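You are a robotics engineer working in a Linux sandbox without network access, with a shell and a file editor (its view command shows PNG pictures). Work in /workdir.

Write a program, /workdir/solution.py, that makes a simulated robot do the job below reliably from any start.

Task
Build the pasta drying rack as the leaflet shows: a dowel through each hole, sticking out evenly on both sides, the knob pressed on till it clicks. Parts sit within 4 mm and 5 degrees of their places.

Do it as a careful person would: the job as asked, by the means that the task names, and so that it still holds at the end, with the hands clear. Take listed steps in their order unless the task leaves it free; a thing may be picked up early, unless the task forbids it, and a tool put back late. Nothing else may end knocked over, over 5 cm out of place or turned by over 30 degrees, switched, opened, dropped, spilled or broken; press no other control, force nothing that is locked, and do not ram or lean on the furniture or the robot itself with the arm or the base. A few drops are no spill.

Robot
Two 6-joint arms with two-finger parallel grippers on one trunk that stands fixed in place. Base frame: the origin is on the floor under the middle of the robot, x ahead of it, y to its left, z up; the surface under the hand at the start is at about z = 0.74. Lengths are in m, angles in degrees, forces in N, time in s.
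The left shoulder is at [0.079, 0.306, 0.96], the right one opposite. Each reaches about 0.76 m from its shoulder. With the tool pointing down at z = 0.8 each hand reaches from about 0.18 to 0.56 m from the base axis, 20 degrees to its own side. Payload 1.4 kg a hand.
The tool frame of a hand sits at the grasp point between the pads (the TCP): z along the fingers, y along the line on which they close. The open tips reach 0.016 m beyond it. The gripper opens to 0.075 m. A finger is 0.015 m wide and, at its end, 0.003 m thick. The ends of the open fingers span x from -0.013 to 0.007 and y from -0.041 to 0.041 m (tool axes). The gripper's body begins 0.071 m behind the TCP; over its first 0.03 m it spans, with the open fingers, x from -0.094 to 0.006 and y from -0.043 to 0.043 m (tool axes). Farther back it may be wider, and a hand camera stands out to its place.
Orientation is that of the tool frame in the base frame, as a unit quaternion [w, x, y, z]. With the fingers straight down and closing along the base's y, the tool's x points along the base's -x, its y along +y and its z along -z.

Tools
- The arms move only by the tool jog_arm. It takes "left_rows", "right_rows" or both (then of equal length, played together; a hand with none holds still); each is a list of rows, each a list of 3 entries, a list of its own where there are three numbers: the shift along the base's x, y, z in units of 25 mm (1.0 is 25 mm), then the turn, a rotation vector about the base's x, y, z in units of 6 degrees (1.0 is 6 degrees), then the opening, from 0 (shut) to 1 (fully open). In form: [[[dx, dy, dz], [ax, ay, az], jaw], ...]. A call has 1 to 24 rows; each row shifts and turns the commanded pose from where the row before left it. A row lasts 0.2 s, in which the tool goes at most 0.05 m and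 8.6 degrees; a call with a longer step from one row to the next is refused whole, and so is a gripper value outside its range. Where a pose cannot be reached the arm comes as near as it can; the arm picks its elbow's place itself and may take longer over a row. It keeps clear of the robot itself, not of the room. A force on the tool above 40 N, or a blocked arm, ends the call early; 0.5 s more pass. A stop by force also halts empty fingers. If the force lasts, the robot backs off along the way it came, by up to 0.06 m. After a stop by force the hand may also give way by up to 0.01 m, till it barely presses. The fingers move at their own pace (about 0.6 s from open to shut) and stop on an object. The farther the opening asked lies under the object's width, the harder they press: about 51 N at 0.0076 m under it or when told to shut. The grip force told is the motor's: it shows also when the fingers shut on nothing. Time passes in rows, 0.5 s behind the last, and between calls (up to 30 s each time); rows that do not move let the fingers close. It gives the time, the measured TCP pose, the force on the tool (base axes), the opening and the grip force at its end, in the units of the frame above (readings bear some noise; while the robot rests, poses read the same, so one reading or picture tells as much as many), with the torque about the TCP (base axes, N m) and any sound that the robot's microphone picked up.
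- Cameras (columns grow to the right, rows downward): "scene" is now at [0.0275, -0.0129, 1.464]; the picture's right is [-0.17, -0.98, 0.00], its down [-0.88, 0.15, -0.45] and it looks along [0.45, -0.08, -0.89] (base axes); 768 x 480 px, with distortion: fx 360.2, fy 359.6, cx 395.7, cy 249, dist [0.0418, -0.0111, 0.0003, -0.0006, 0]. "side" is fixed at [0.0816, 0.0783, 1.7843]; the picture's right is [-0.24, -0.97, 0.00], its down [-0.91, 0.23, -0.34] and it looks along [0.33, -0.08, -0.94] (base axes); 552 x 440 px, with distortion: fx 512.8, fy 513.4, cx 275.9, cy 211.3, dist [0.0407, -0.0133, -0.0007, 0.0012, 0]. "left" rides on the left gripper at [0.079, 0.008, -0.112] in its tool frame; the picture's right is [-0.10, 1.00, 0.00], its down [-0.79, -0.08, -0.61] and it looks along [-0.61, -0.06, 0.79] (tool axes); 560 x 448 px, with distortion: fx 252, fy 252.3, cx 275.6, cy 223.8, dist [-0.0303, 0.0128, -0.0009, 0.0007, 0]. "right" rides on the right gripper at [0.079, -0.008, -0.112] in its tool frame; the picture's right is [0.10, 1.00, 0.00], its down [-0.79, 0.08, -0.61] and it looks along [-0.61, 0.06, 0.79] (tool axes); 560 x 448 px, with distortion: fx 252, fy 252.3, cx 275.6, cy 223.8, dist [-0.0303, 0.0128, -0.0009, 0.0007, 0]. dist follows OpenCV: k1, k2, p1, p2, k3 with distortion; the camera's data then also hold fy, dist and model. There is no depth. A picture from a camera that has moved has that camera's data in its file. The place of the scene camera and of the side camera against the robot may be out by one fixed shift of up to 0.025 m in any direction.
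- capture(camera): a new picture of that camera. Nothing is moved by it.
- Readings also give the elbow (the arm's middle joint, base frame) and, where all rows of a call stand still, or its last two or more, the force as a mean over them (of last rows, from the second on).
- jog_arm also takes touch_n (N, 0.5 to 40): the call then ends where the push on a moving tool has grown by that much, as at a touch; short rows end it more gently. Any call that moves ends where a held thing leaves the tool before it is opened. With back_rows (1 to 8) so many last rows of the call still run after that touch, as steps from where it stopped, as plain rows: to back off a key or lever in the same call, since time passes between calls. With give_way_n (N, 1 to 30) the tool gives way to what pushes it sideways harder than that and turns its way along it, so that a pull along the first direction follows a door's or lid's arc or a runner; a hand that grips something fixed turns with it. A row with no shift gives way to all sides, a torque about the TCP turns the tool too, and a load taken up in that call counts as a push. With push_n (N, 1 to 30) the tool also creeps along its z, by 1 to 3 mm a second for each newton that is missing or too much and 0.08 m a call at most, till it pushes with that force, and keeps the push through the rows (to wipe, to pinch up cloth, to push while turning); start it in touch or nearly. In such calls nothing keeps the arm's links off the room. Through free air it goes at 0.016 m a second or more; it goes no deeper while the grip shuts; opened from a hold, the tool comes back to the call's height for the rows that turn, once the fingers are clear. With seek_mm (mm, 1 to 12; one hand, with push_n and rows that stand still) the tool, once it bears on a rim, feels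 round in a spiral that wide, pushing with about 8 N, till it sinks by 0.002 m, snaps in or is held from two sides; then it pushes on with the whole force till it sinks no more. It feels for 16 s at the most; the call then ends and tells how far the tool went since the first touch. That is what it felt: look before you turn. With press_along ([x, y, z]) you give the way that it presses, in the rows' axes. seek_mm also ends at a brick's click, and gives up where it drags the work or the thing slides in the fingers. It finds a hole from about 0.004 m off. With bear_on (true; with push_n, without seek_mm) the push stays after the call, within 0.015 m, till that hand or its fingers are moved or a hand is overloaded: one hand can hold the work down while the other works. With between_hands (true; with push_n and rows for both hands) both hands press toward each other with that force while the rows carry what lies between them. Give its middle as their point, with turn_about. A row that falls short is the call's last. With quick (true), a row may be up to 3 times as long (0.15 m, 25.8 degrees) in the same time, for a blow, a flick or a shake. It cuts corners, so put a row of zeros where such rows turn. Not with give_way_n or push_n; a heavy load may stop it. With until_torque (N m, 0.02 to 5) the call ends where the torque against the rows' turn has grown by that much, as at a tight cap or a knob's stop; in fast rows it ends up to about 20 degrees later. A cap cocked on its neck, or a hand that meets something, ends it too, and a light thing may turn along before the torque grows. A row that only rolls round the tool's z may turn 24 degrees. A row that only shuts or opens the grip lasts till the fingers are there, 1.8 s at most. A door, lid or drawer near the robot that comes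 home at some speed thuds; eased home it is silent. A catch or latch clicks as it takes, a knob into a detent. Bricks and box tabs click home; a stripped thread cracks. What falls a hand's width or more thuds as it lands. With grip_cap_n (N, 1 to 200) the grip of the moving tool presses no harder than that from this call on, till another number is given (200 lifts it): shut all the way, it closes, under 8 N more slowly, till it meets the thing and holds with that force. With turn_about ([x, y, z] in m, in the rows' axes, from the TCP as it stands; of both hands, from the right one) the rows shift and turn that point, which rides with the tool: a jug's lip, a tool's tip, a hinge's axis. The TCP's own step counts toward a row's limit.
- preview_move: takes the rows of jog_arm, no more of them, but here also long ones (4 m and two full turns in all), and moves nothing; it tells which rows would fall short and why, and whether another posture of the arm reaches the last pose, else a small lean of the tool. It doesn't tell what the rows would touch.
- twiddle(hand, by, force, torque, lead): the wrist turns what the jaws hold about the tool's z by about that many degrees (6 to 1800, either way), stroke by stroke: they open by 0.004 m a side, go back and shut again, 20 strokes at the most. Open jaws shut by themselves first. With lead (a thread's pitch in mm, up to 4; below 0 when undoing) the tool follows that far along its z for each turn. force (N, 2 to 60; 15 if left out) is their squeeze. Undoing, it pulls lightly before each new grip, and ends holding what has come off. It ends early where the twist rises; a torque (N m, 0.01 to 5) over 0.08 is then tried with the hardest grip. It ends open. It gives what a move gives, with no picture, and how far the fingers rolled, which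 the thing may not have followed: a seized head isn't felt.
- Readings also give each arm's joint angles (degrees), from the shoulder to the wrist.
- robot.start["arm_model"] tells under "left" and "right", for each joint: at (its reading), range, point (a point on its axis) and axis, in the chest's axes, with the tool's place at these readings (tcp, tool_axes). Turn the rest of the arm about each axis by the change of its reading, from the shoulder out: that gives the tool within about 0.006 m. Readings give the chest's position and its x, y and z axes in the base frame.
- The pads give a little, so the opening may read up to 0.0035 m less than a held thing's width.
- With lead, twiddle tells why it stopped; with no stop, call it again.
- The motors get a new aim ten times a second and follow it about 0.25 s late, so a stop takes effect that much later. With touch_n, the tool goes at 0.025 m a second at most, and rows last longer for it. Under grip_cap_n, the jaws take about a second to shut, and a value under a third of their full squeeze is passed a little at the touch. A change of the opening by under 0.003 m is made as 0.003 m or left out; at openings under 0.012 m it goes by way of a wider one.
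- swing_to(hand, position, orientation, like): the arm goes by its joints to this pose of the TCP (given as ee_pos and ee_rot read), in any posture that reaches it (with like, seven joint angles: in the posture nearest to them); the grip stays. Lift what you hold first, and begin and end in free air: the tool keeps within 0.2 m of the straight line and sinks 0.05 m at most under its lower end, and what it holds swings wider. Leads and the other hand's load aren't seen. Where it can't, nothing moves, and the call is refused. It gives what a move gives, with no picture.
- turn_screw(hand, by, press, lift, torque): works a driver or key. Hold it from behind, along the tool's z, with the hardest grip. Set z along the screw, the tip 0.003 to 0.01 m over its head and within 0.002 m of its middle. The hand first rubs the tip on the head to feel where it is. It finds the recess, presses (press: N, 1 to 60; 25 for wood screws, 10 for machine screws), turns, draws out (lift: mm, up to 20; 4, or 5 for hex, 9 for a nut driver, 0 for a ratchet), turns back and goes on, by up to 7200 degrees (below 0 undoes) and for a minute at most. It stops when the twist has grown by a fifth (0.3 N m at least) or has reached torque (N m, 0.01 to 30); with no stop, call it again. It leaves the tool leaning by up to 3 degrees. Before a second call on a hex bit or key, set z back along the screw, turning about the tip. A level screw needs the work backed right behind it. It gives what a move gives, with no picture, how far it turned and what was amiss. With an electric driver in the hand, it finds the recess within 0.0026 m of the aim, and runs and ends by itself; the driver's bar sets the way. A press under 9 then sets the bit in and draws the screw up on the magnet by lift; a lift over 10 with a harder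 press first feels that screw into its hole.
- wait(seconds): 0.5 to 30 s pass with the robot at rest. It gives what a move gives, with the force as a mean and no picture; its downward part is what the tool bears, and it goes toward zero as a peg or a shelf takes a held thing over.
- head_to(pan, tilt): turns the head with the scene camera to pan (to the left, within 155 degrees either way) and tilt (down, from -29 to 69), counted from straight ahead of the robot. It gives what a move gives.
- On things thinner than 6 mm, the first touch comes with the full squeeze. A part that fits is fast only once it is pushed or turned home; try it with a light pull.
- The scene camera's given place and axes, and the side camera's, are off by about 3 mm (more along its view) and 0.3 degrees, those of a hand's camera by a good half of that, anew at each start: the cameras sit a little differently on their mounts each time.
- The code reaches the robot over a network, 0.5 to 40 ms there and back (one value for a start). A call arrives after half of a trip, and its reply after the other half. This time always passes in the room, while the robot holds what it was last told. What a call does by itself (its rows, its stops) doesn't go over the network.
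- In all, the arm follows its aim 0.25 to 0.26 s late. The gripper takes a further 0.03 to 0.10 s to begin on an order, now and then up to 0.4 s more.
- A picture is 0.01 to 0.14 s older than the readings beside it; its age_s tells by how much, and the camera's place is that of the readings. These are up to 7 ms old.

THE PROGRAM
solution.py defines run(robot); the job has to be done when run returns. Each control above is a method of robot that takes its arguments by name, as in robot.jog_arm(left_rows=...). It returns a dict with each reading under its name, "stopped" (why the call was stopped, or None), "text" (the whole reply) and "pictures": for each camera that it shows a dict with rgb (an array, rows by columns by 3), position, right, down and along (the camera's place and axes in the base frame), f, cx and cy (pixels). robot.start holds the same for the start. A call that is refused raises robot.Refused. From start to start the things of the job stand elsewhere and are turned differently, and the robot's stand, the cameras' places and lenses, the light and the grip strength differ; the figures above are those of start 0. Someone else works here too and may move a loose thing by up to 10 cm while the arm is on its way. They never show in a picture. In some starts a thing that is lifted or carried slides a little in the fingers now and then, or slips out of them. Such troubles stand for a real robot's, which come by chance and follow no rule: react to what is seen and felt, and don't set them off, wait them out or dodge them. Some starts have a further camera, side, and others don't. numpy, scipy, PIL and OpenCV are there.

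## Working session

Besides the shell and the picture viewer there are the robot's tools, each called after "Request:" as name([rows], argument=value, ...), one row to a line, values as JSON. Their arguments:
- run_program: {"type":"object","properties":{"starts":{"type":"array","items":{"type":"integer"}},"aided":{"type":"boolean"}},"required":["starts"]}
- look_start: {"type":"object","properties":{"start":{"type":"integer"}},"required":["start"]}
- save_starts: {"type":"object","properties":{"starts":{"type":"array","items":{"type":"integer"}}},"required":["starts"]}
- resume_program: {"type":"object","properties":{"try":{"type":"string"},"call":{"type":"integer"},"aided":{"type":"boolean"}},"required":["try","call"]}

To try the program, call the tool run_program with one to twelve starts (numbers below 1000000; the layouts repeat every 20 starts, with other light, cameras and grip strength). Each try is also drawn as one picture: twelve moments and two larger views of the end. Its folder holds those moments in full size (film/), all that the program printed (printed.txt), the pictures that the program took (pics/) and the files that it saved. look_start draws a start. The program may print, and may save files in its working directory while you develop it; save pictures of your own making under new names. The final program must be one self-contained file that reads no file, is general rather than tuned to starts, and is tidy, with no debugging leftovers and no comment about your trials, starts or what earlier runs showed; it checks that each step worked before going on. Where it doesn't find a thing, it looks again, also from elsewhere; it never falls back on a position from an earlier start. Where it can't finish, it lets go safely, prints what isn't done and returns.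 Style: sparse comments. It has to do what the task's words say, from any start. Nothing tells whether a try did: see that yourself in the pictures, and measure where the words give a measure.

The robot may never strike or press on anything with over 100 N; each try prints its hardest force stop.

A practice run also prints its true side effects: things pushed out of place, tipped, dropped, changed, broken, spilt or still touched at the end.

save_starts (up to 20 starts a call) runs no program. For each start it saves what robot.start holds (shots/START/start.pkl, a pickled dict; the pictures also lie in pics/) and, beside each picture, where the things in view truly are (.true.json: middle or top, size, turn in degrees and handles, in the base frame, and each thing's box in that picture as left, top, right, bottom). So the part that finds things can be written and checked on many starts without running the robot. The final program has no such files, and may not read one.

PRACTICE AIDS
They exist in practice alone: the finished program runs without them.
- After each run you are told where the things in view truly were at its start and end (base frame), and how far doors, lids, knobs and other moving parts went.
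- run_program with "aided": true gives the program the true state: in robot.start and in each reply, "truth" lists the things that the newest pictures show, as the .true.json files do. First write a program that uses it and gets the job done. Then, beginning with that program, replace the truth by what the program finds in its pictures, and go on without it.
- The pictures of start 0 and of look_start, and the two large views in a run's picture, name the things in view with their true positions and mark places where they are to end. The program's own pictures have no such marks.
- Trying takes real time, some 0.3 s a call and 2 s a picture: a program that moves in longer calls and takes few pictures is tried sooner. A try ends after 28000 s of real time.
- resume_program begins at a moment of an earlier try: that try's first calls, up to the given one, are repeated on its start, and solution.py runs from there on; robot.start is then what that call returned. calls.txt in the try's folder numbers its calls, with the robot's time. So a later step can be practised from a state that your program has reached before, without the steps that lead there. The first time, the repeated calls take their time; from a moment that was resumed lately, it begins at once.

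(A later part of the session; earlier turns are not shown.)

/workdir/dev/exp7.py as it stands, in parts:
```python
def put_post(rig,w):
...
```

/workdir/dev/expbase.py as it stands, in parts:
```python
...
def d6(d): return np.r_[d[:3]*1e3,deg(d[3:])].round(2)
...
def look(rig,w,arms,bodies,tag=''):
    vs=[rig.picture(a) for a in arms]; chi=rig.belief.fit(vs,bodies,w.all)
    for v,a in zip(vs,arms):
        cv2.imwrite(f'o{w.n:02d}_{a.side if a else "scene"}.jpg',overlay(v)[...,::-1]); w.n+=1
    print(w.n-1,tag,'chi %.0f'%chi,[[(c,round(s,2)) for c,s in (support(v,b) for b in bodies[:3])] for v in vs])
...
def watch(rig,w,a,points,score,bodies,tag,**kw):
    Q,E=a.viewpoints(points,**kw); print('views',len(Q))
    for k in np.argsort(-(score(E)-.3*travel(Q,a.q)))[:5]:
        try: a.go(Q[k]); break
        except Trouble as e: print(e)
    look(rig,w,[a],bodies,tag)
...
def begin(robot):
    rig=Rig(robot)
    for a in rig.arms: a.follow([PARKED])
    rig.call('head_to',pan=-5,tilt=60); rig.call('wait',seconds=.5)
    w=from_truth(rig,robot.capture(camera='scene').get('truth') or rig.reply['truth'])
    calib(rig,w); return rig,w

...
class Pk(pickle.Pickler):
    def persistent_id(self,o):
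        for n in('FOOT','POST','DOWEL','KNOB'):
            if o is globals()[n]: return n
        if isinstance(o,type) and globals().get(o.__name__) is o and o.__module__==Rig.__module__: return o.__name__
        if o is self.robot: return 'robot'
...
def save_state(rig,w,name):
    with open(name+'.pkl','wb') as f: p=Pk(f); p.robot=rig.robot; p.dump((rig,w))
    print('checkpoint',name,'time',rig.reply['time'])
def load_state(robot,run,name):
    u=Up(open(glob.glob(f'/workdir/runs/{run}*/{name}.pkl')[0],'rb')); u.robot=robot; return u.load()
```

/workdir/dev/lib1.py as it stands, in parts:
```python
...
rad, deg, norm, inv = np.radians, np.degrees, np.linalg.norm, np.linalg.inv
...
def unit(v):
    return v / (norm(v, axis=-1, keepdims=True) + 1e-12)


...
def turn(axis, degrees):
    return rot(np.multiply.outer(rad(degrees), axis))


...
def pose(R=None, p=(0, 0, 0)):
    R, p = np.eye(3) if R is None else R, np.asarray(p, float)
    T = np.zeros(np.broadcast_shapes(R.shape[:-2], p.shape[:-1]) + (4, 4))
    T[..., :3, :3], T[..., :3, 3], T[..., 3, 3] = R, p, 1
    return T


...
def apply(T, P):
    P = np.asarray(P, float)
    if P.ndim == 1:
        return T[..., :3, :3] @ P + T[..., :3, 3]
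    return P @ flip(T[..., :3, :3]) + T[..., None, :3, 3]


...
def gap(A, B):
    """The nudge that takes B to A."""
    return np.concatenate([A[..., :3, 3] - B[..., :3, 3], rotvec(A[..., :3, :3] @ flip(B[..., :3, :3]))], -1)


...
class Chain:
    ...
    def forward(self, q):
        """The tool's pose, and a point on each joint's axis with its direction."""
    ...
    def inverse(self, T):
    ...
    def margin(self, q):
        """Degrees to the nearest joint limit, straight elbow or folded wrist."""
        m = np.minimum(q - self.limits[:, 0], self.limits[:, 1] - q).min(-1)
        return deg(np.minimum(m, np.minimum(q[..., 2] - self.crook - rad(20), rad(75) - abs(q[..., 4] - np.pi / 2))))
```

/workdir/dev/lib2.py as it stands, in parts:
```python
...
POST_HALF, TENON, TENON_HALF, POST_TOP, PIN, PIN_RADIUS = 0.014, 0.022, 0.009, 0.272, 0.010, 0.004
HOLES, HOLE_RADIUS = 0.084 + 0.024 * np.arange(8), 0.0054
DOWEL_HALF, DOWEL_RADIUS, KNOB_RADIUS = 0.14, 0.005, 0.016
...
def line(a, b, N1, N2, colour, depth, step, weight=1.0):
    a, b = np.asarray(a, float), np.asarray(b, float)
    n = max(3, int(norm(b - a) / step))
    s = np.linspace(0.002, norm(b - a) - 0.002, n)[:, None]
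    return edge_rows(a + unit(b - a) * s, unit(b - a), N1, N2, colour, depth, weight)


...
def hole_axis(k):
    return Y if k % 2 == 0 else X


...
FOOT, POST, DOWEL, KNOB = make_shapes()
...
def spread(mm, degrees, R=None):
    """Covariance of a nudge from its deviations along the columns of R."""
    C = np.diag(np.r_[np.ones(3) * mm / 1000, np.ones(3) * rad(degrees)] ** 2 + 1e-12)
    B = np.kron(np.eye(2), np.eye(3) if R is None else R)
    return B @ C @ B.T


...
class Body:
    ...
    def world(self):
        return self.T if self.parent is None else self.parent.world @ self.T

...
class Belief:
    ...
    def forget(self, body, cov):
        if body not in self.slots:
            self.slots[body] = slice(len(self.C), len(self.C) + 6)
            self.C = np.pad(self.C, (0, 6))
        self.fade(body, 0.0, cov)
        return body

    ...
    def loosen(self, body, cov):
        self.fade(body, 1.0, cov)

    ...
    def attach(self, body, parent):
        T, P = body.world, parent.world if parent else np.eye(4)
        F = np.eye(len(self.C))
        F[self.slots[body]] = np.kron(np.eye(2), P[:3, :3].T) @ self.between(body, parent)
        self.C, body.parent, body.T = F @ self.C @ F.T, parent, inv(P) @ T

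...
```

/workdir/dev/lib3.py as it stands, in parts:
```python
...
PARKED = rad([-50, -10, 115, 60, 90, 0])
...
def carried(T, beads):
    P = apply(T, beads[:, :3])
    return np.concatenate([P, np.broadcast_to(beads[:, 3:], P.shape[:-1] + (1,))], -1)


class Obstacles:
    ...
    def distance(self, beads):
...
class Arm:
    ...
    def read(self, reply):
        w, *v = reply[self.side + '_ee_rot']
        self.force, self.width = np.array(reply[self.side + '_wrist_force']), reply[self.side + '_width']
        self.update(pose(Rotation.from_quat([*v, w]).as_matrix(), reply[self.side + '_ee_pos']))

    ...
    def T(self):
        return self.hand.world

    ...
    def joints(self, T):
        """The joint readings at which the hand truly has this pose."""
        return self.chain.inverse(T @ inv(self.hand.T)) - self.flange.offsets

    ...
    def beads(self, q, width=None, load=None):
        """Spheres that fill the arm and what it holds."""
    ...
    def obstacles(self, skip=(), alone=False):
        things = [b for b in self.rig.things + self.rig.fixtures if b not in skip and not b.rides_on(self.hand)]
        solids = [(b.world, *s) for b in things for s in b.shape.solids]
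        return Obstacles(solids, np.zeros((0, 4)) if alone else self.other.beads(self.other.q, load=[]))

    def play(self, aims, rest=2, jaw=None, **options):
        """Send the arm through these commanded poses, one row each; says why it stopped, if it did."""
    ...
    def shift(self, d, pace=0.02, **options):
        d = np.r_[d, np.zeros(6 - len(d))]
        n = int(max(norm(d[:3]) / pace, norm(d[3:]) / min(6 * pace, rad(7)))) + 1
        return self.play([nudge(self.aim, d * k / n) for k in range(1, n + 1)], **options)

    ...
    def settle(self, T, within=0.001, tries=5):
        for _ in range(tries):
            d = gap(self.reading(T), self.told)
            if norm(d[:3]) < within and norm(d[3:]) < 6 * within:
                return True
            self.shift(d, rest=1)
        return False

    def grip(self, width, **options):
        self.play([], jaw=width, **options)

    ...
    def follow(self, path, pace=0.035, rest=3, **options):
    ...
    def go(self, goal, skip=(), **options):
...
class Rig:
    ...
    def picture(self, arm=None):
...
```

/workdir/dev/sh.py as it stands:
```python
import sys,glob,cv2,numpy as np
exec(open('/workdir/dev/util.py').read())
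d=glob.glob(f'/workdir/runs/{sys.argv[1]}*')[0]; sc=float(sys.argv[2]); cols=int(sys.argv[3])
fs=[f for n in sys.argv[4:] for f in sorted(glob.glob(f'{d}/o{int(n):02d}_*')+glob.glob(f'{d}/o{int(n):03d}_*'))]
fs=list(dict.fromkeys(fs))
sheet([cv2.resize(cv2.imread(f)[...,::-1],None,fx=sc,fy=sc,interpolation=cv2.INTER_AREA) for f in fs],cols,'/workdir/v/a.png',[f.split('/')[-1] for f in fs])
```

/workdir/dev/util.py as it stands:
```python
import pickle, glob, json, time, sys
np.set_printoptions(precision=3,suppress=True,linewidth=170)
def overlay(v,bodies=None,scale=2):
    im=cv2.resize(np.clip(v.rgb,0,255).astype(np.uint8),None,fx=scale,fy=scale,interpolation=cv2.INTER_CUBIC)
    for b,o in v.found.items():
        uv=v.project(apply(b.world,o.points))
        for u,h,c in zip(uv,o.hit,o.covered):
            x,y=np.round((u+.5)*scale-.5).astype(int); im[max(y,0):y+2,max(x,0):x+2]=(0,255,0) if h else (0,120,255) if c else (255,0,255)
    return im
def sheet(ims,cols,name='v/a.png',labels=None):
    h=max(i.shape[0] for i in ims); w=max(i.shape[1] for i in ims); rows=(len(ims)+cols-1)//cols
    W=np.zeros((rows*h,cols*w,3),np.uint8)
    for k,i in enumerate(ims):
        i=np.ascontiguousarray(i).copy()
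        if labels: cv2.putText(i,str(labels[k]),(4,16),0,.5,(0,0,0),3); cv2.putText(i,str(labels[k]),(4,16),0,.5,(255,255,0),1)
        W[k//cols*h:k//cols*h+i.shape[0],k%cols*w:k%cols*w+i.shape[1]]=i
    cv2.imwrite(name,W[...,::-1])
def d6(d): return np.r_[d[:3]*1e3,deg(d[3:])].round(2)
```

```bash
cd /workdir; sed -n 8,42p runs/013_start9/printed.txt | cut -c1-200; python dev/sh.py 013 .5 3 15 19 20 24 26 27
```

```text
6 cal chi 8 [[(130, 0.98), (211, 0.97), (6, 0.6)]]
[-0.12 -1.11  1.84 -2.25 -0.71  3.91] [ 1.37 -1.25 -2.24  0.11 -0.13  0.08]
-10 90 -71; -10 -90 -19; 0 90 -78; 0 -90 -19; 10 90 -86; 10 -90 5; 20 90 -91; 20 -90 -10; 30 90 -88; 30 -90 -22; 7 above post chi 33 [[(89, 0.99), (148, 1.0), (0, 0.0)]]
width 0.0277
8 held chi 4 [[(92, 0.95)]]
views 297
9 obs chi 27 [[(131, 0.95), (49, 0.98)]]
views 252
10 obs chi 6 [[(141, 0.96), (51, 0.94)]]
11 servo chi 14 [[(130, 0.88), (56, 0.98)]]
[ 0.89  1.47 -1.55  0.25  0.2  -0.17]
12 servo chi 4 [[(148, 0.94), (55, 0.96)]]
[ 0.89  0.47 -0.21  0.15 -0.11  0.08]
13 servo chi 2 [[(149, 0.94), (56, 0.98)]]
[ 0.49  0.75 -0.73  0.2  -0.09  0.08]
14 servo chi 3 [[(139, 0.94), (46, 0.93)]]
[-0.08  0.46 -1.29  0.15 -0.04  0.01]
[ 0.05  0.24 22.26 -0.03 -0.26  0.07] [-0.23  0.27  6.04 -1.21 -1.14  0.13] [0.9 0.5 2. ]
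[ 0.19  0.4  16.6  -0.07 -0.34  0.11] [-0.33 -0.03  6.84 -1.19 -1.07  0.1 ] [-2.6  2.4  1.1]
[ 0.1   0.23 11.22  0.01 -0.3   0.01] [-0.53  0.37  7.34 -1.3  -1.11  0.2 ] [-3.9  2.8  2.3]
[-0.13  0.28  6.82 -0.01 -0.31  0.02] [-0.43  0.27  6.84 -1.3  -1.11  0.2 ] [-2.6  2.   2.4]
[-0.12  0.1   2.6  -0.11 -0.29  0.09] [-0.63  0.17  6.14 -1.21 -1.14  0.13] [-2.7  2.3  1.6]
[ 0.25 -0.38  0.09 -0.37 -0.56  0.1 ] [-0.33 -0.13  3.74 -0.96 -0.88  0.14] [-4.5  3.2  3.7]
[ 2.11 -2.32 -0.37 -0.96 -1.32  0.08] [-0.03  0.07 -0.66 -0.37 -0.13  0.15] [-3.9  3.6  4.8]
[ 3.67 -4.69 -0.8  -1.52 -2.02  0.04] [ 0.37  0.77 -5.06  0.19  0.55  0.2 ] [-4.2  3.5  5. ]
[ 6.35 -6.99 -1.28 -2.14 -2.86  0.  ] [ 0.07  1.27 -9.36  0.8   1.39  0.23] [-4.1  3.6  5.6]
15 in chi 28 [[(155, 0.96), (46, 0.9)]]
[ 0.31 -3.09  0.33 -1.22 -0.31 -0.14]
16 relaxed chi 7 [[(157, 0.98), (47, 0.94)]]
    rel [ 0.19 -1.32  0.24 -0.82 -0.02 -0.38] foot [-1.31  0.49  0.84 -0.02  0.16  0.18] [ 4.  -3.5 -4.6]
17 push [1. 0. 0.] chi 11 [[(161, 0.95), (46, 0.93)]]
    rel [ 0.05 -1.28  0.46 -0.91  1.14  0.03] foot [-3.8  -0.43  0.8  -0.06  0.18  1.21] [ 3.3  0.4 -3.7]
18 push [-1. -0. -0.] chi 24 [[(152, 0.94), (51, 0.98)]]
    rel [-1.3  -2.96  0.77 -1.69 -0.57 -0.37] foot [-1.96  2.39  0.68  0.03  0.22 -0.81] [-3.1 -0.5 -1.4]
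19 push [0. 1. 0.] chi 10 [[(143, 0.98), (44, 0.89)]]
```

View /workdir/v/a.png

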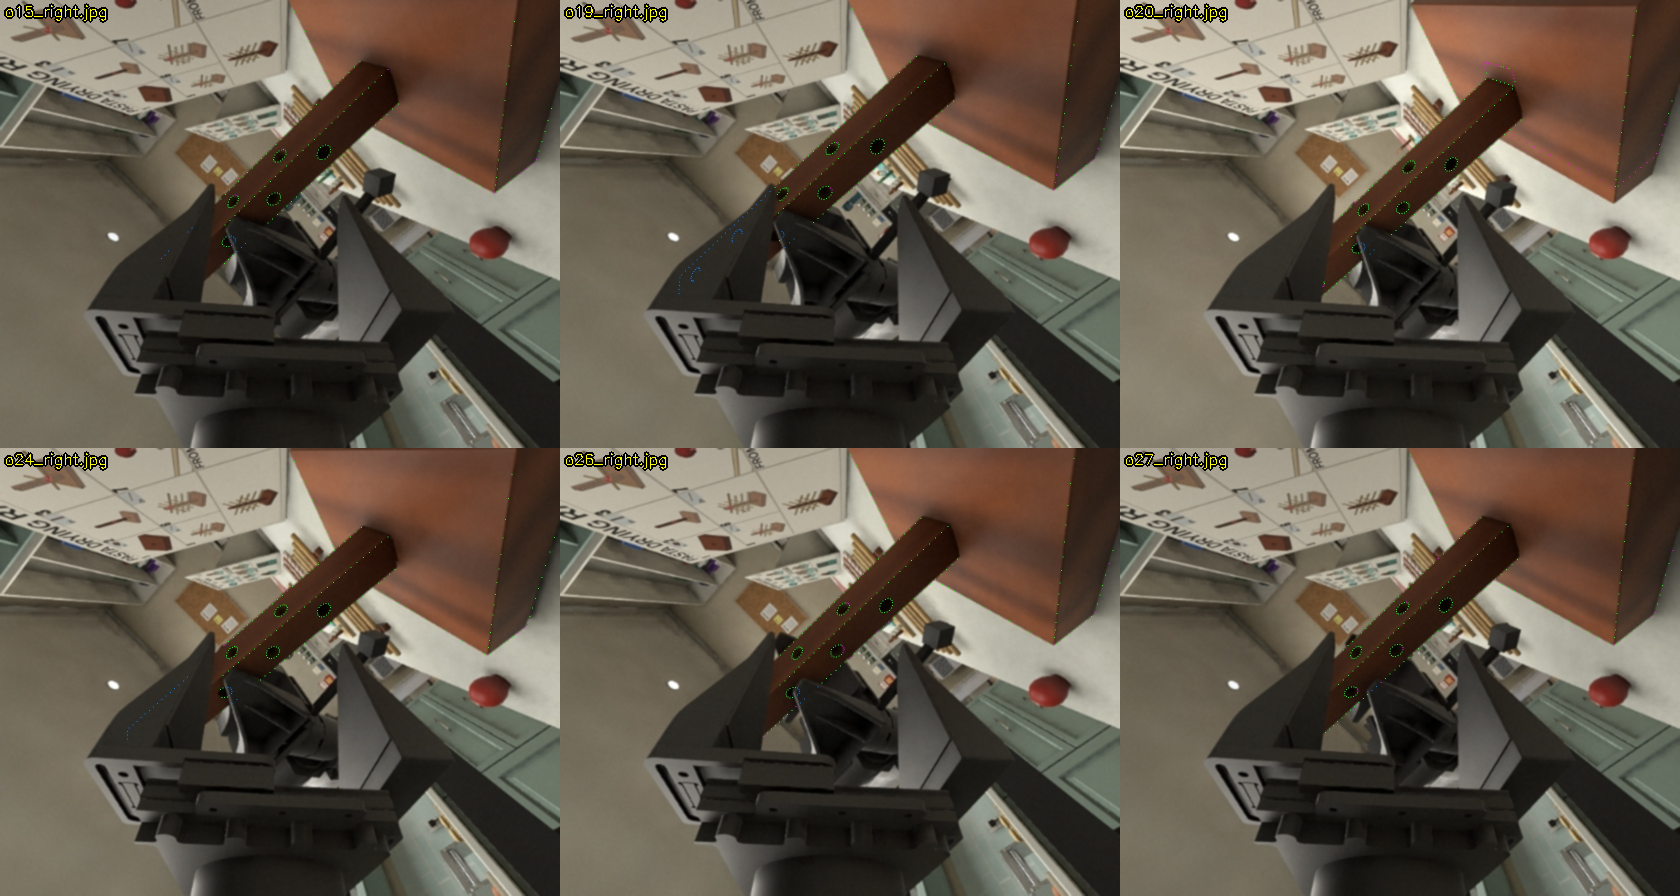

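```bash
cd /workdir
cat > dev/exp8.py <<'E'
def run(robot):
    rig,w=begin(robot); rel=put_post(rig,w); L,R=rig.arms; B=rig.belief
    L.shift([0,0,.013]); L.grip(.06); B.attach(w.post,None); B.loosen(w.post,spread(1,1))
    L.shift(-L.T[:3,2]*.02+.04*Z); look(rig,w,[R],[w.post,w.foot],'away')
    save_state(rig,w,'post')
E
python - <<'E'
s=open('/workdir/dev/expbase.py').read()
s=s.replace("""        if isinstance(o,type) and globals().get(o.__name__) is o and o.__module__==Rig.__module__: return o.__name__""","""        if isinstance(o,type) and globals().get(o.__name__) is o: return o.__name__""")
open('/workdir/dev/expbase.py','w').write(s)
E
cat dev/lib1.py dev/lib2.py dev/lib3.py dev/expbase.py dev/exp7.py dev/exp8.py > solution.py
```

```text
(no output)
```

Request:
run_program(starts=[9], aided=true)

```text
start 9: the program ran to its end; ended at 102 s after 64 calls; force stops 0; side effects: none; picture: runs/014_start9/film.png
truly, at the start (base frame, m): rack foot middle [0.558, -0.061, 0.755], turned -127.0 degrees; rack post middle [0.493, 0.107, 0.754], turned -95.0 degrees; long dowel middle [0.498, 0.319, 0.757], turned 6.0 degrees; long dowel middle [0.502, 0.279, 0.757], turned 6.0 degrees; long dowel middle [0.483, -0.214, 0.757], turned -5.0 degrees; long dowel middle [0.48, -0.254, 0.757], turned -5.0 degrees; long dowel middle [0.506, 0.239, 0.757], turned 6.0 degrees; long dowel middle [0.511, 0.201, 0.757], turned 6.0 degrees; long dowel middle [0.476, -0.294, 0.757], turned -5.0 degrees; long dowel middle [0.472, -0.332, 0.757], turned -5.0 degrees; red knob middle [0.361, -0.004, 0.756], turned -156.0 degrees; gingerbread man middle [0.395, 0.568, 0.778], turned -90.0 degrees; short peppermint stick middle [0.42, 0.512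, 0.769], turned -90.0 degrees; fir tree cookie middle [0.445, 0.568, 0.779], turned -90.0 degrees; short peppermint stick middle [0.47, 0.512, 0.769], turned -90.0 degrees; dowel rest middle [0.478, -0.273, 0.748], turned -95.0 degrees
truly, at the end (base frame, m): rack foot middle [0.555, -0.059, 0.755], turned -128.0 degrees; rack post middle [0.555, -0.059, 0.889], turned -128.0 degrees; long dowel middle [0.498, 0.319, 0.757], turned 6.0 degrees; long dowel middle [0.502, 0.279, 0.757], turned 6.0 degrees; long dowel middle [0.483, -0.214, 0.757], turned -5.0 degrees; long dowel middle [0.48, -0.254, 0.757], turned -5.0 degrees; long dowel middle [0.506, 0.239, 0.757], turned 6.0 degrees; long dowel middle [0.511, 0.201, 0.757], turned 6.0 degrees; long dowel middle [0.476, -0.294, 0.757], turned -5.0 degrees; long dowel middle [0.472, -0.332, 0.757], turned -5.0 degrees; red knob middle [0.361, -0.004, 0.756], turned -156.0 degrees; dowel rest middle [0.478, -0.273, 0.748], turned -95.0 degrees; leaflet middle [0.776, 0.031, 0.873], turned -90.0 degrees; dowel rest middle [0.504, 0.26, 0.748], turned -84.0 degrees
0 scene chi 13 [[(143, 0.95), (151, 0.99), (48, 1.0)]]
1 cal chi 18 [[(137, 0.99), (228, 0.97), (0, 0.0)]]
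2 cal chi 9 [[(160, 0.95), (299, 0.96), (44, 0.92)]]
3 cal chi 29 [[(164, 0.98), (258, 0.95), (20, 1.0)]]
[-0.83  0.89 -0.72  1.91 -0.85 -0.99] [ 0.06 -1.01 -1.3   0.24 -0.08  0.05]
4 cal chi 32 [[(164, 0.98), (274, 0.98), (0, 0.0)]]
5 cal chi 4 [[(101, 0.98), (293, 0.98), (32, 0.67)]]
6 cal chi 13 [[(73, 1.0), (313, 0.96), (0, 0.0)]]
[ 0.18 -1.4   1.79 -1.92 -0.22  3.94] [ 1.02 -1.22 -2.09 -0.03 -0.08  0.08]
-10 90 -72; -10 -90 -19; 0 90 -79; 0 -90 -19; 10 90 -86; 10 -90 5; 20 90 -91; 20 -90 -10; 30 90 -87; 30 -90 -21; 7 above post chi 39 [[(90, 0.99), (148, 1.0), (0, 0.0)]]
width 0.0277
8 held chi 3 [[(108, 0.96)]]
views 299
9 obs chi 21 [[(137, 0.97), (81, 0.99)]]
views 265
10 obs chi 7 [[(194, 0.89), (53, 1.0)]]
11 servo chi 21 [[(197, 0.91), (41, 1.0)]]
[ 2.25  1.55  0.74  0.12 -0.26  0.21]
12 servo chi 4 [[(191, 0.88), (37, 1.0)]]
[ 1.85  1.19  0.48  0.15 -0.33  0.28]
13 servo chi 3 [[(190, 0.91), (27, 1.0)]]
[ 0.15  1.24 -1.22  0.06 -0.02  0.27]
14 servo chi 3 [[(198, 0.95), (26, 1.0)]]
[-0.34  0.84 -1.34  0.07 -0.   -0.24]
15 servo chi 4 [[(196, 0.9), (26, 1.0)]]
[-0.12  0.15 -0.7   0.08 -0.04 -0.18]
[-0.24  0.12 21.6   0.09 -0.02 -0.18] [-0.15 -0.52  6.33 -1.22 -1.1   0.32] [-2.   1.4  1.4]
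[-0.41  0.39 16.1   0.1  -0.   -0.18] [-0.15 -0.72  6.93 -1.22 -1.1   0.32] [-1.9  2.   1.1]
[-0.87 -0.29 12.39 -0.04  0.07 -0.19] [ 0.05 -0.42  5.73 -1.07 -1.15  0.33] [-1.9  0.5  0.6]
[-1.08  0.14  8.77 -0.03  0.08 -0.04] [ 0.15 -0.82  4.43 -1.05 -1.16  0.18] [-2.8  1.9  2.3]
[-1.43  0.2   3.13 -0.02  0.1  -0.04] [ 0.35 -0.82  5.13 -1.05 -1.16  0.18] [-1.9  1.5  1.3]
[-0.64 -0.84  0.03 -0.28 -0.23 -0.21] [ 0.45 -0.52  3.33 -0.79 -0.81  0.36] [-5.5  4.   4.8]
[ 1.17 -2.43 -0.31 -0.76 -0.94 -0.17] [ 0.65 -0.32 -1.17 -0.29 -0.11  0.31] [-4.4  3.2  5.3]
[ 3.19 -3.05 -0.52 -1.14 -1.65 -0.15] [ 0.65 -0.82 -5.77  0.12  0.61  0.29] [-4.8  2.3  5.3]
[ 5.24 -5.01 -0.98 -1.72 -2.39 -0.01] [  0.75  -0.52 -10.07   0.72   1.35   0.15] [-4.1  3.6  6.3]
16 in chi 23 [[(217, 0.94), (26, 1.0)]]
[-0.15 -2.21  0.91 -0.7  -0.26 -0.25]
17 away chi 36 [[(229, 0.94), (27, 0.9)]]
checkpoint post time 101.8
```

```bash
cd /workdir; cat > dev/exp9.py <<'E'
def lead_frame(c,u): 
    y=unit(np.cross(-Z,u)); return pose(np.c_[u,y,np.cross(u,y)],c)
def plan_dowel(rig,w,k,arms,dowels,L0=(.25,),verbose=True):
    hole=apply(w.post.world,HOLES[k]*Z); ax=w.post.world[:3,:3]@hole_axis(k); out=[]
    grid=[(L,s,t) for L in L0 for s in(0,180) for t in(-40,-30,-20,-10,0,10,20,30,40)]
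    G=np.array([shift([DOWEL_HALF-L,0,0])@pose(turn(Y,t)@turn(Z,s))@shift([.003,0,-.004]) for L,s,t in grid])
    rolls=np.arange(-90,91,15)
    for a in arms:
        ob=a.obstacles(dowels+[w.post],alone=True); ob2=a.obstacles(dowels,alone=True)
        pick=np.full(len(G),-99.); which=[None]*len(G)
        for d in dowels:
            for sg in(1,-1):
                D=lead_frame(d.place,sg*d.world[:3,0]); Q=a.joints(np.array([D@G,shift([0,0,.05])@D@G])); m=a.chain.margin(Q).min(0)
                m=np.where(ob2.distance(a.beads(Q[0],.03,[])[:,:])>-.008,m,-99)
                for i in np.where(m>pick)[0]: pick[i]=m[i]; which[i]=(d,sg)
        for sg in(1,-1):
            D=lead_frame(hole,sg*ax)@pose(turn(X,rolls)); S=shift(np.outer(np.linspace(-.175,0,6),X))
            T=D[None,:,None]@S[None,None]@G[:,None,None]; Q=a.joints(T); m=a.chain.margin(Q).min(2)
            c=ob2.distance(a.beads(Q,.01,[])).min(2); cd=ob.distance(carried(D[0]@S[0],DOWEL.beads))
            for i in range(len(G)):
                for j in range(len(rolls)):
                    if min(m[i,j],pick[i])>5 and c[i,j]>.005 and cd>.003: out.append((min(m[i,j],30)+min(pick[i],15)+min(c[i,j],.03)*500,a,sg,grid[i],rolls[j],G[i],which[i],m[i,j],pick[i],c[i,j]))
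    out.sort(key=lambda o:-o[0])
    if verbose:
        for o in out[:4]: print(o[1].side,o[2:5],np.round(o[7:],3))
    return out
def fetch(rig,w,a,G,d,sg):
    B=rig.belief; T=lambda: lead_frame(d.place,sg*d.world[:3,0])@G
    a.go(shift([0,0,.05])@T(),jaw=.03); look(rig,w,[a],[d]+[x for x in w.dowels if x is not d and x.parent is None],'above')
    a.settle(shift([0,0,.03])@T()); a.line(T()); a.settle(T()); a.grip(0); print('width',a.width)
    d.T=lead_frame(d.place,sg*d.world[:3,0]); B.attach(d,a.hand); B.forget(d,spread([1.5,1,1.5],[.1,1.5,.7],d.T[:3,:3])); a.shift([0,0,.05])
def tip_error(w,k,sg,d):
    H=lead_frame(apply(w.post.world,HOLES[k]*Z),sg*w.post.world[:3,:3]@hole_axis(k))@shift([-POST_HALF,0,0])
    E=inv(H)@d.world; return np.r_[apply(E,DOWEL_HALF*X)*1e3,deg(E[1:3,0])]
def run(robot):
    rig,w=load_state(robot,'014','post'); L,R=rig.arms; B=rig.belief
    R.go(PARKED); print(L.obstacles().distance(L.beads(np.array([L.q,PARKED])))); L.go(PARKED)
    k=2; o=plan_dowel(rig,w,k,rig.arms,w.dowels)[0]; _,a,sg,g,roll,G,(d,s)=o[:7]; b=a.other
    fetch(rig,w,a,G,d,s)
    def target(x,y=0,z=0):
        D=lead_frame(apply(w.post.world,HOLES[k]*Z),sg*w.post.world[:3,:3]@hole_axis(k))@shift([x-DOWEL_HALF-POST_HALF,y,z])@pose(turn(X,roll))
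        return D@inv(d.T)
    a.go(target(-.025)); a.settle(target(-.012))
    m=apply(w.post.world,HOLES[k]*Z); u=sg*w.post.world[:3,:3]@hole_axis(k); m=m-u*.015; pts=[m,m-u*.07,m+.04*Z]
    side=np.cross(Z,u); side*=np.sign(side@(b.chain.base-m))
    for v in (unit(side-.4*u),unit(Z+.4*side-.6*u)):
        watch(rig,w,b,pts,lambda E:-2*norm(E-m,axis=1)+unit(E-m)@v,[d,w.post,w.foot],'obs'); print(tip_error(w,k,sg,d))
    def state(tag):
        look(rig,w,[b],[d,w.post,w.foot],tag); print('     ',tip_error(w,k,sg,d),'post',d6(gap(w.post.world,P0)),a.force)
    P0=w.post.world.copy()
    for i in range(5):
        a.settle(target(-.003),.0004); state('servo')
        if norm(tip_error(w,k,sg,d)[1:3])<.5: break
    save_state(rig,w,'front')
    for i in range(10):
        a.shift(u*(.002 if i<5 else .006),pace=.002); B.loosen(w.post,spread(.3,.5)); state('push')
E
cat dev/lib1.py dev/lib2.py dev/lib3.py dev/expbase.py dev/exp9.py > solution.py
```

```text
(no output)
```

Request:
resume_program(try="014_start9", call=64, aided=true)

```text
start 9: the program ran to its end; ended at 180 s after 65 calls; force stops 0; side effects: rack dowel is still touched; picture: runs/015_start9/film.png
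truly, at the start (base frame, m): rack foot middle [0.558, -0.061, 0.755], turned -127.0 degrees; rack post middle [0.493, 0.107, 0.754], turned -95.0 degrees; long dowel middle [0.498, 0.319, 0.757], turned 6.0 degrees; long dowel middle [0.502, 0.279, 0.757], turned 6.0 degrees; long dowel middle [0.483, -0.214, 0.757], turned -5.0 degrees; long dowel middle [0.48, -0.254, 0.757], turned -5.0 degrees; long dowel middle [0.506, 0.239, 0.757], turned 6.0 degrees; long dowel middle [0.511, 0.201, 0.757], turned 6.0 degrees; long dowel middle [0.476, -0.294, 0.757], turned -5.0 degrees; long dowel middle [0.472, -0.332, 0.757], turned -5.0 degrees; red knob middle [0.361, -0.004, 0.756], turned -156.0 degrees; gingerbread man middle [0.395, 0.568, 0.778], turned -90.0 degrees; short peppermint stick middle [0.42, 0.512, 0.769], turned -90.0 degrees; fir tree cookie middle [0.445, 0.568, 0.779], turned -90.0 degrees; short peppermint stick middle [0.47, 0.512, 0.769], turned -90.0 degrees; dowel rest middle [0.478, -0.273, 0.748], turned -95.0 degrees
truly, at the end (base frame, m): rack foot middle [0.555, -0.059, 0.755], turned -128.0 degrees; rack post middle [0.557, -0.055, 0.889], turned -128.0 degrees; long dowel middle [0.498, 0.319, 0.757], turned 6.0 degrees; long dowel middle [0.502, 0.279, 0.757], turned 6.0 degrees; long dowel middle [0.465, -0.178, 0.883], turned 53.0 degrees; long dowel middle [0.48, -0.255, 0.757], turned -5.0 degrees; long dowel middle [0.506, 0.239, 0.757], turned 6.0 degrees; long dowel middle [0.511, 0.201, 0.757], turned 6.0 degrees; long dowel middle [0.476, -0.295, 0.757], turned -5.0 degrees; long dowel middle [0.473, -0.334, 0.757], turned -4.0 degrees; red knob middle [0.361, -0.004, 0.756], turned -156.0 degrees; dowel rest middle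 [0.478, -0.275, 0.748], turned -94.0 degrees; leaflet middle [0.776, 0.031, 0.873], turned -90.0 degrees
dth 0.0089
views 763
19 obs chi 17 [[(42, 0.72), (168, 0.95), (0, 0.0)]]
[-10.86   2.    -5.9    0.87  -0.06]
views 768
20 obs chi 26 [[(48, 0.68), (95, 0.85), (25, 0.92)]]
[-11.47   3.74  -5.91   0.3   -0.12]
21 servo chi 1 [[(49, 0.73), (113, 0.88), (27, 0.96)]]
      [-2.84 -0.8   0.22 -0.09 -0.  ] post [ 0.05 -0.03  0.08 -0.    0.   -0.03] [ 0.4  0.2 -1.4]
22 servo chi 0 [[(50, 0.76), (113, 0.88), (27, 0.96)]]
      [-2.84 -0.86  0.07 -0.09 -0.01] post [ 0.08 -0.05  0.1  -0.    0.   -0.05] [ 0.4  0.2 -1.4]
23 servo chi 0 [[(50, 0.76), (114, 0.89), (28, 0.98)]]
      [-2.83 -0.9  -0.04 -0.1  -0.02] post [ 0.1  -0.06  0.12  0.    0.   -0.06] [ 0.4  0.2 -1.4]
24 servo chi 1 [[(49, 0.75), (114, 0.89), (27, 0.96)]]
      [-3.32 -0.17  1.15  0.05  0.14] post [ 0.11 -0.08  0.12  0.01  0.01 -0.07] [-3.1 -0.1 -0.8]
25 servo chi 6 [[(50, 0.75), (117, 0.93), (29, 1.0)]]
      [-1.96  1.31 -3.09  0.08 -0.38] post [ 0.1  -0.04  0.1   0.01  0.01 -0.08] [2.8 0.  0.8]
checkpoint front time 165.0
26 push chi 0 [[(50, 0.78), (117, 0.92), (29, 1.0)]]
      [-0.83  1.99 -3.26 -0.03 -0.42] post [ 0.12 -0.03  0.05  0.02  0.   -0.16] [-3.2 -1.1 -0.2]
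27 push chi 0 [[(54, 0.84), (113, 0.88), (29, 1.0)]]
      [ 1.36  1.56 -4.5  -0.25 -0.49] post [ 0.11 -0.04  0.01  0.02  0.01 -0.25] [-3.7 -1.6 -0.9]
28 push chi 0 [[(48, 0.74), (108, 0.89), (30, 1.0)]]
      [ 2.86  0.23 -3.6  -0.22 -0.47] post [ 0.15 -0.11 -0.02 -0.04  0.06 -0.2 ] [-4.3 -1.4  0.2]
29 push chi 5 [[(48, 0.75), (68, 0.86), (30, 1.0)]]
      [ 2.74  0.38 -3.94 -0.29 -1.57] post [ 0.14 -0.33 -0.04 -0.9   0.65 -0.27] [-3.1 -2.3 -0.2]
30 push chi 2 [[(53, 0.83), (71, 0.83), (30, 1.0)]]
      [ 2.79  0.46 -4.12 -0.13 -2.14] post [ 0.1  -0.48  0.02 -1.39  1.02 -0.02] [-3.4 -1.3 -1.1]
31 push chi 1 [[(51, 0.81), (68, 0.79), (30, 1.0)]]
      [ 2.86  0.51 -4.2  -0.14 -2.24] post [-0.03 -0.58  0.09 -1.46  1.08 -0.05] [-2.4 -2.2 -0.4]
32 push chi 0 [[(51, 0.8), (69, 0.79), (30, 1.0)]]
      [ 2.76  0.54 -4.15 -0.09 -2.29] post [-0.01 -0.61  0.23 -1.52  1.08  0.  ] [-2.  -1.7  0.3]
33 push chi 1 [[(52, 0.81), (70, 0.82), (30, 1.0)]]
      [ 2.83  0.66 -4.3  -0.02 -2.37] post [-0.02 -0.63  0.26 -1.51  1.15 -0.  ] [-2.4 -1.3  0. ]
34 push chi 0 [[(52, 0.81), (74, 0.83), (30, 1.0)]]
      [ 2.79  0.57 -4.34 -0.08 -2.39] post [-0.   -0.65  0.26 -1.53  1.16 -0.04] [-2.2 -1.4  0.2]
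35 push chi 0 [[(51, 0.8), (72, 0.81), (30, 1.0)]]
      [ 2.81  0.53 -4.46 -0.19 -2.41] post [-0.03 -0.6   0.27 -1.5   1.21 -0.14] [-2.9 -1.4  0. ]
```

```bash
cd /workdir; head -12 runs/015_start9/printed.txt | cut -c1-200; python dev/sh.py 015 .75 2 18 19 25 35
```

```text
[0.01 0.13]
right (-1, (0.25, 180, 20), np.int64(-30)) [35.3  45.68  0.03]
right (-1, (0.25, 180, 20), np.int64(-15)) [47.28 45.68  0.03]
right (-1, (0.25, 180, 20), np.int64(0)) [38.01 45.68  0.03]
right (-1, (0.25, 180, 30), np.int64(-15)) [40.69 35.75  0.05]
18 above chi 13 [[(90, 0.91), (0, 0.0), (0, 0.0)]]
width 0.0089
views 763
19 obs chi 17 [[(42, 0.72), (168, 0.95), (0, 0.0)]]
[-10.86   2.    -5.9    0.87  -0.06]
views 768
20 obs chi 26 [[(48, 0.68), (95, 0.85), (25, 0.92)]]
```

View /workdir/v/a.png

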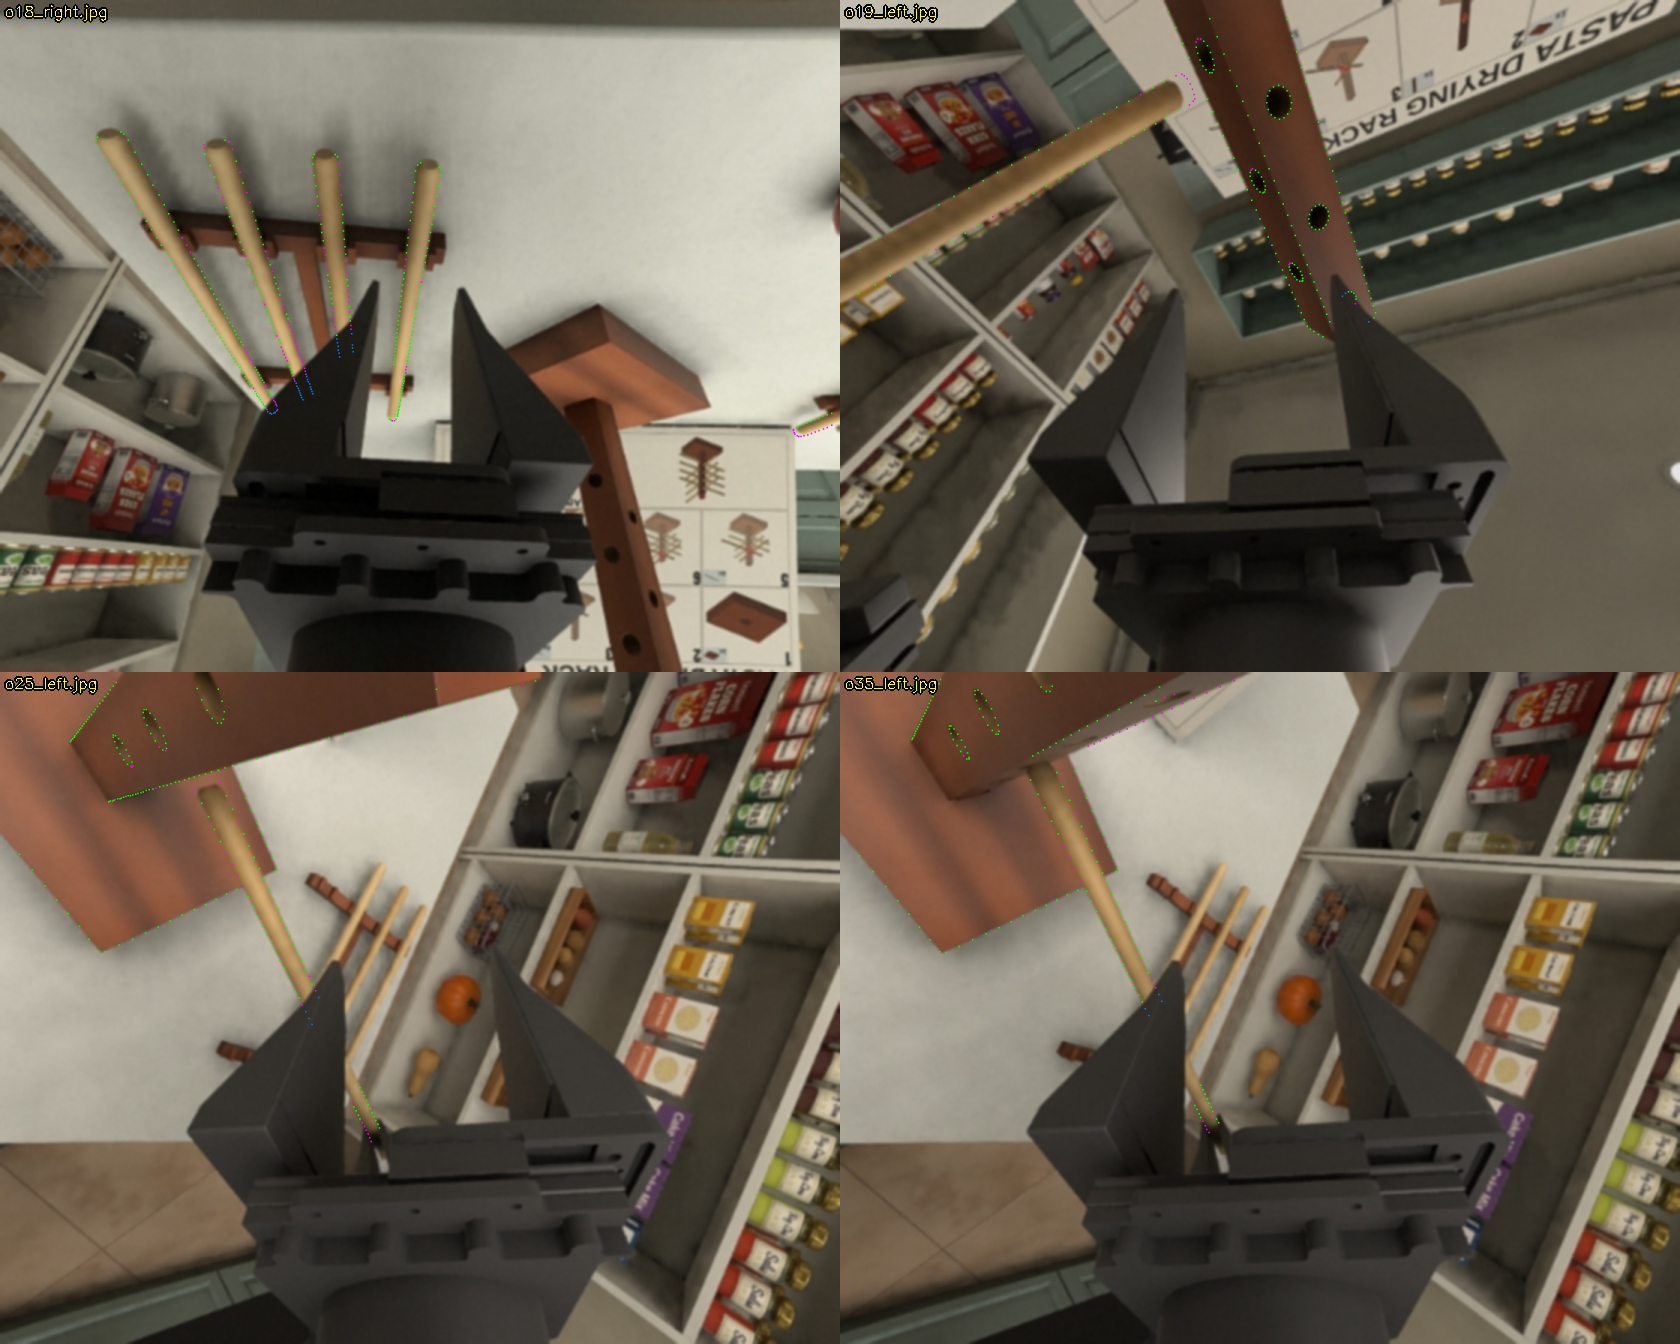

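```bash
cd /workdir; cat > dev/exp10.py <<'E'
def run(robot):
    rig=Rig(robot); L,R=rig.arms; LOG=[]
    L.follow([PARKED]); q=rad([20,15,100,50,75,-20]); R.follow([q]); a=R
    def rec(tag):
        rig.picture(a); LOG.append((tag,deg(a.chain.inverse(a.aim)-q),deg(a.q-q),rig.reply['time']))
    def to(dqs,rest=1): a.play([a.chain.forward(q+rad(d)*np.ones(6))[0] for d in dqs],rest=rest)
    rec('start')
    for d in list(np.arange(1,16)*.1)+list(np.arange(14,-11,-1)*.1): to([d]); rec('step')
    rng=np.random.default_rng(0)
    for k in range(10):
        c=rng.uniform(-.5,.5); to([c+s*A for A,s in zip(np.linspace(1.0,0,12),[1,-1]*6)]); rec('dither1')
    for k in range(10):
        c=rng.uniform(-.5,.5); to([c+s*A for A,s in zip(np.linspace(.8,0,20),[1,1,-1,-1]*5)]); rec('dither2')
    for k in range(10):
        c=rng.uniform(-.5,.5); to([c-1.5,c-1.5,c-1.5,c-1,c-.5,c]); rec('ramp')
    for k in range(10):
        c=rng.uniform(-.5,.5); to([c-1.5,c-1.5,c-1.5,c-1.5,c]); rec('jump')
    pickle.dump(LOG,open('log.pkl','wb'))
E
cat dev/lib1.py dev/lib2.py dev/lib3.py dev/expbase.py dev/exp10.py > solution.py
```

```text
(no output)
```

Request:
run_program(starts=[9], aided=true)

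```text
start 9: the program ran to its end; ended at 163 s after 163 calls; force stops 0; side effects: none; picture: runs/016_start9/film.png
truly, at the start (base frame, m): rack foot middle [0.558, -0.061, 0.755], turned -127.0 degrees; rack post middle [0.493, 0.107, 0.754], turned -95.0 degrees; long dowel middle [0.498, 0.319, 0.757], turned 6.0 degrees; long dowel middle [0.502, 0.279, 0.757], turned 6.0 degrees; long dowel middle [0.483, -0.214, 0.757], turned -5.0 degrees; long dowel middle [0.48, -0.254, 0.757], turned -5.0 degrees; long dowel middle [0.506, 0.239, 0.757], turned 6.0 degrees; long dowel middle [0.511, 0.201, 0.757], turned 6.0 degrees; long dowel middle [0.476, -0.294, 0.757], turned -5.0 degrees; long dowel middle [0.472, -0.332, 0.757], turned -5.0 degrees; red knob middle [0.361, -0.004, 0.756], turned -156.0 degrees; gingerbread man middle [0.395, 0.568, 0.778], turned -90.0 degrees; short peppermint stick middle [0.42, 0.512, 0.769], turned -90.0 degrees; fir tree cookie middle [0.445, 0.568, 0.779], turned -90.0 degrees; short peppermint stick middle [0.47, 0.512, 0.769], turned -90.0 degrees; dowel rest middle [0.478, -0.273, 0.748], turned -95.0 degrees
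truly, at the end (base frame, m): rack foot middle [0.558, -0.061, 0.755], turned -127.0 degrees; rack post middle [0.493, 0.107, 0.754], turned -95.0 degrees; long dowel middle [0.498, 0.319, 0.757], turned 6.0 degrees; long dowel middle [0.502, 0.279, 0.757], turned 6.0 degrees; long dowel middle [0.483, -0.214, 0.757], turned -5.0 degrees; long dowel middle [0.48, -0.254, 0.757], turned -5.0 degrees; long dowel middle [0.506, 0.239, 0.757], turned 6.0 degrees; long dowel middle [0.511, 0.201, 0.757], turned 6.0 degrees; long dowel middle [0.476, -0.294, 0.757], turned -5.0 degrees; long dowel middle [0.472, -0.332, 0.757], turned -5.0 degrees; red knob middle [0.361, -0.004, 0.756], turned -156.0 degrees; dowel rest middle [0.478, -0.273, 0.748], turned -95.0 degrees; gingerbread man middle [0.395, 0.568, 0.778], turned -90.0 degrees; short peppermint stick middle [0.42, 0.512, 0.769], turned -90.0 degrees; fir tree cookie middle [0.445, 0.568, 0.779], turned -90.0 degrees; short peppermint stick middle [0.47, 0.512, 0.769], turned -90.0 degrees
```

```bash
cd /workdir; python - <<'E'
import pickle,glob,numpy as np
np.set_printoptions(precision=2,suppress=True,linewidth=170)
L=pickle.load(open(glob.glob('runs/016*/log.pkl')[0],'rb'))
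for t,c,r,tm in L:
    if t in('start','step'): print('%.1f'%c[0],r)
for tag in('dither1','dither2','ramp','jump'):
    E=np.array([r-c for t,c,r,tm in L if t==tag]); print(tag,E.mean(0),E.std(0))
E
```

```text
0.0 [-0.01  0.3  -0.7   0.84  0.52  0.24]
0.1 [ 0.15  0.23 -0.02  0.34  0.52  0.28]
0.2 [ 0.16  0.    0.65 -0.    0.53  0.3 ]
0.3 [0.14 0.26 0.26 0.36 0.43 0.29]
0.4 [0.25 0.23 0.5  0.32 0.46 0.3 ]
0.5 [0.49 0.43 0.58 0.45 0.47 0.33]
0.6 [0.53 0.37 0.84 0.49 0.46 0.33]
0.7 [0.68 0.78 0.63 0.77 0.45 0.35]
0.8 [0.78 0.76 0.73 0.81 0.71 0.61]
0.9 [0.88 0.62 1.41 0.63 0.73 0.66]
1.0 [1.07 0.74 1.4  0.74 0.95 0.98]
1.1 [1.33 0.81 1.36 0.75 1.09 0.98]
1.2 [1.19 0.89 1.4  1.02 1.07 1.09]
1.3 [1.27 1.08 1.57 1.19 1.05 1.08]
1.4 [1.31 1.07 1.76 1.12 1.06 1.11]
1.5 [1.37 1.41 1.52 1.59 1.29 1.4 ]
1.4 [1.28 1.48 1.24 1.64 1.33 1.41]
1.3 [1.47 1.38 1.4  1.37 1.5  1.48]
1.2 [1.22 1.36 1.11 1.36 1.27 1.44]
1.1 [1.18 0.99 1.42 0.98 1.28 1.45]
1.0 [1.23 1.05 1.07 1.   1.31 1.48]
0.9 [1.05 1.11 0.66 1.08 1.1  1.12]
0.8 [0.81 1.06 0.67 1.03 0.91 1.15]
0.7 [0.83 0.78 0.78 0.96 0.92 0.97]
0.6 [0.77 0.7  0.61 0.79 0.94 0.93]
0.5 [0.61 0.46 0.6  0.63 0.7  0.68]
0.4 [0.41 0.45 0.31 0.64 0.68 0.47]
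0.3 [0.36 0.43 0.22 0.44 0.62 0.58]
0.2 [0.31 0.42 0.06 0.49 0.41 0.33]
0.1 [0.26 0.15 0.09 0.22 0.43 0.37]
0.0 [0.11 0.   0.02 0.13 0.26 0.36]
-0.1 [ 0.   -0.21  0.21 -0.01  0.28  0.04]
-0.2 [-0.12 -0.25 -0.03 -0.1   0.17  0.07]
-0.3 [-0.26 -0.32 -0.3  -0.06 -0.07 -0.15]
-0.4 [-0.26 -0.5  -0.06 -0.48 -0.05 -0.16]
-0.5 [-0.26 -0.48 -0.21 -0.47 -0.05 -0.17]
-0.6 [-0.5  -0.72 -0.25 -0.62 -0.22 -0.18]
-0.7 [-0.54 -0.91 -0.24 -0.63 -0.21 -0.37]
-0.8 [-0.76 -0.9  -0.53 -0.68 -0.48 -0.7 ]
-0.9 [-0.86 -0.87 -0.87 -0.69 -0.52 -0.7 ]
-1.0 [-0.9  -0.91 -0.93 -0.65 -0.67 -0.9 ]
dither1 [ 0.11 -0.06  0.17 -0.06  0.04  0.02] [0.04 0.08 0.17 0.15 0.09 0.08]
dither2 [ 0.02 -0.28  0.29 -0.03  0.03 -0.09] [0.05 0.12 0.18 0.12 0.06 0.08]
ramp [-0.04 -0.88  0.9  -0.57 -0.28 -0.36] [0.14 0.1  0.22 0.16 0.11 0.14]
jump [-0.07 -0.77  0.7  -0.5  -0.25 -0.39] [0.14 0.18 0.15 0.16 0.13 0.23]
```

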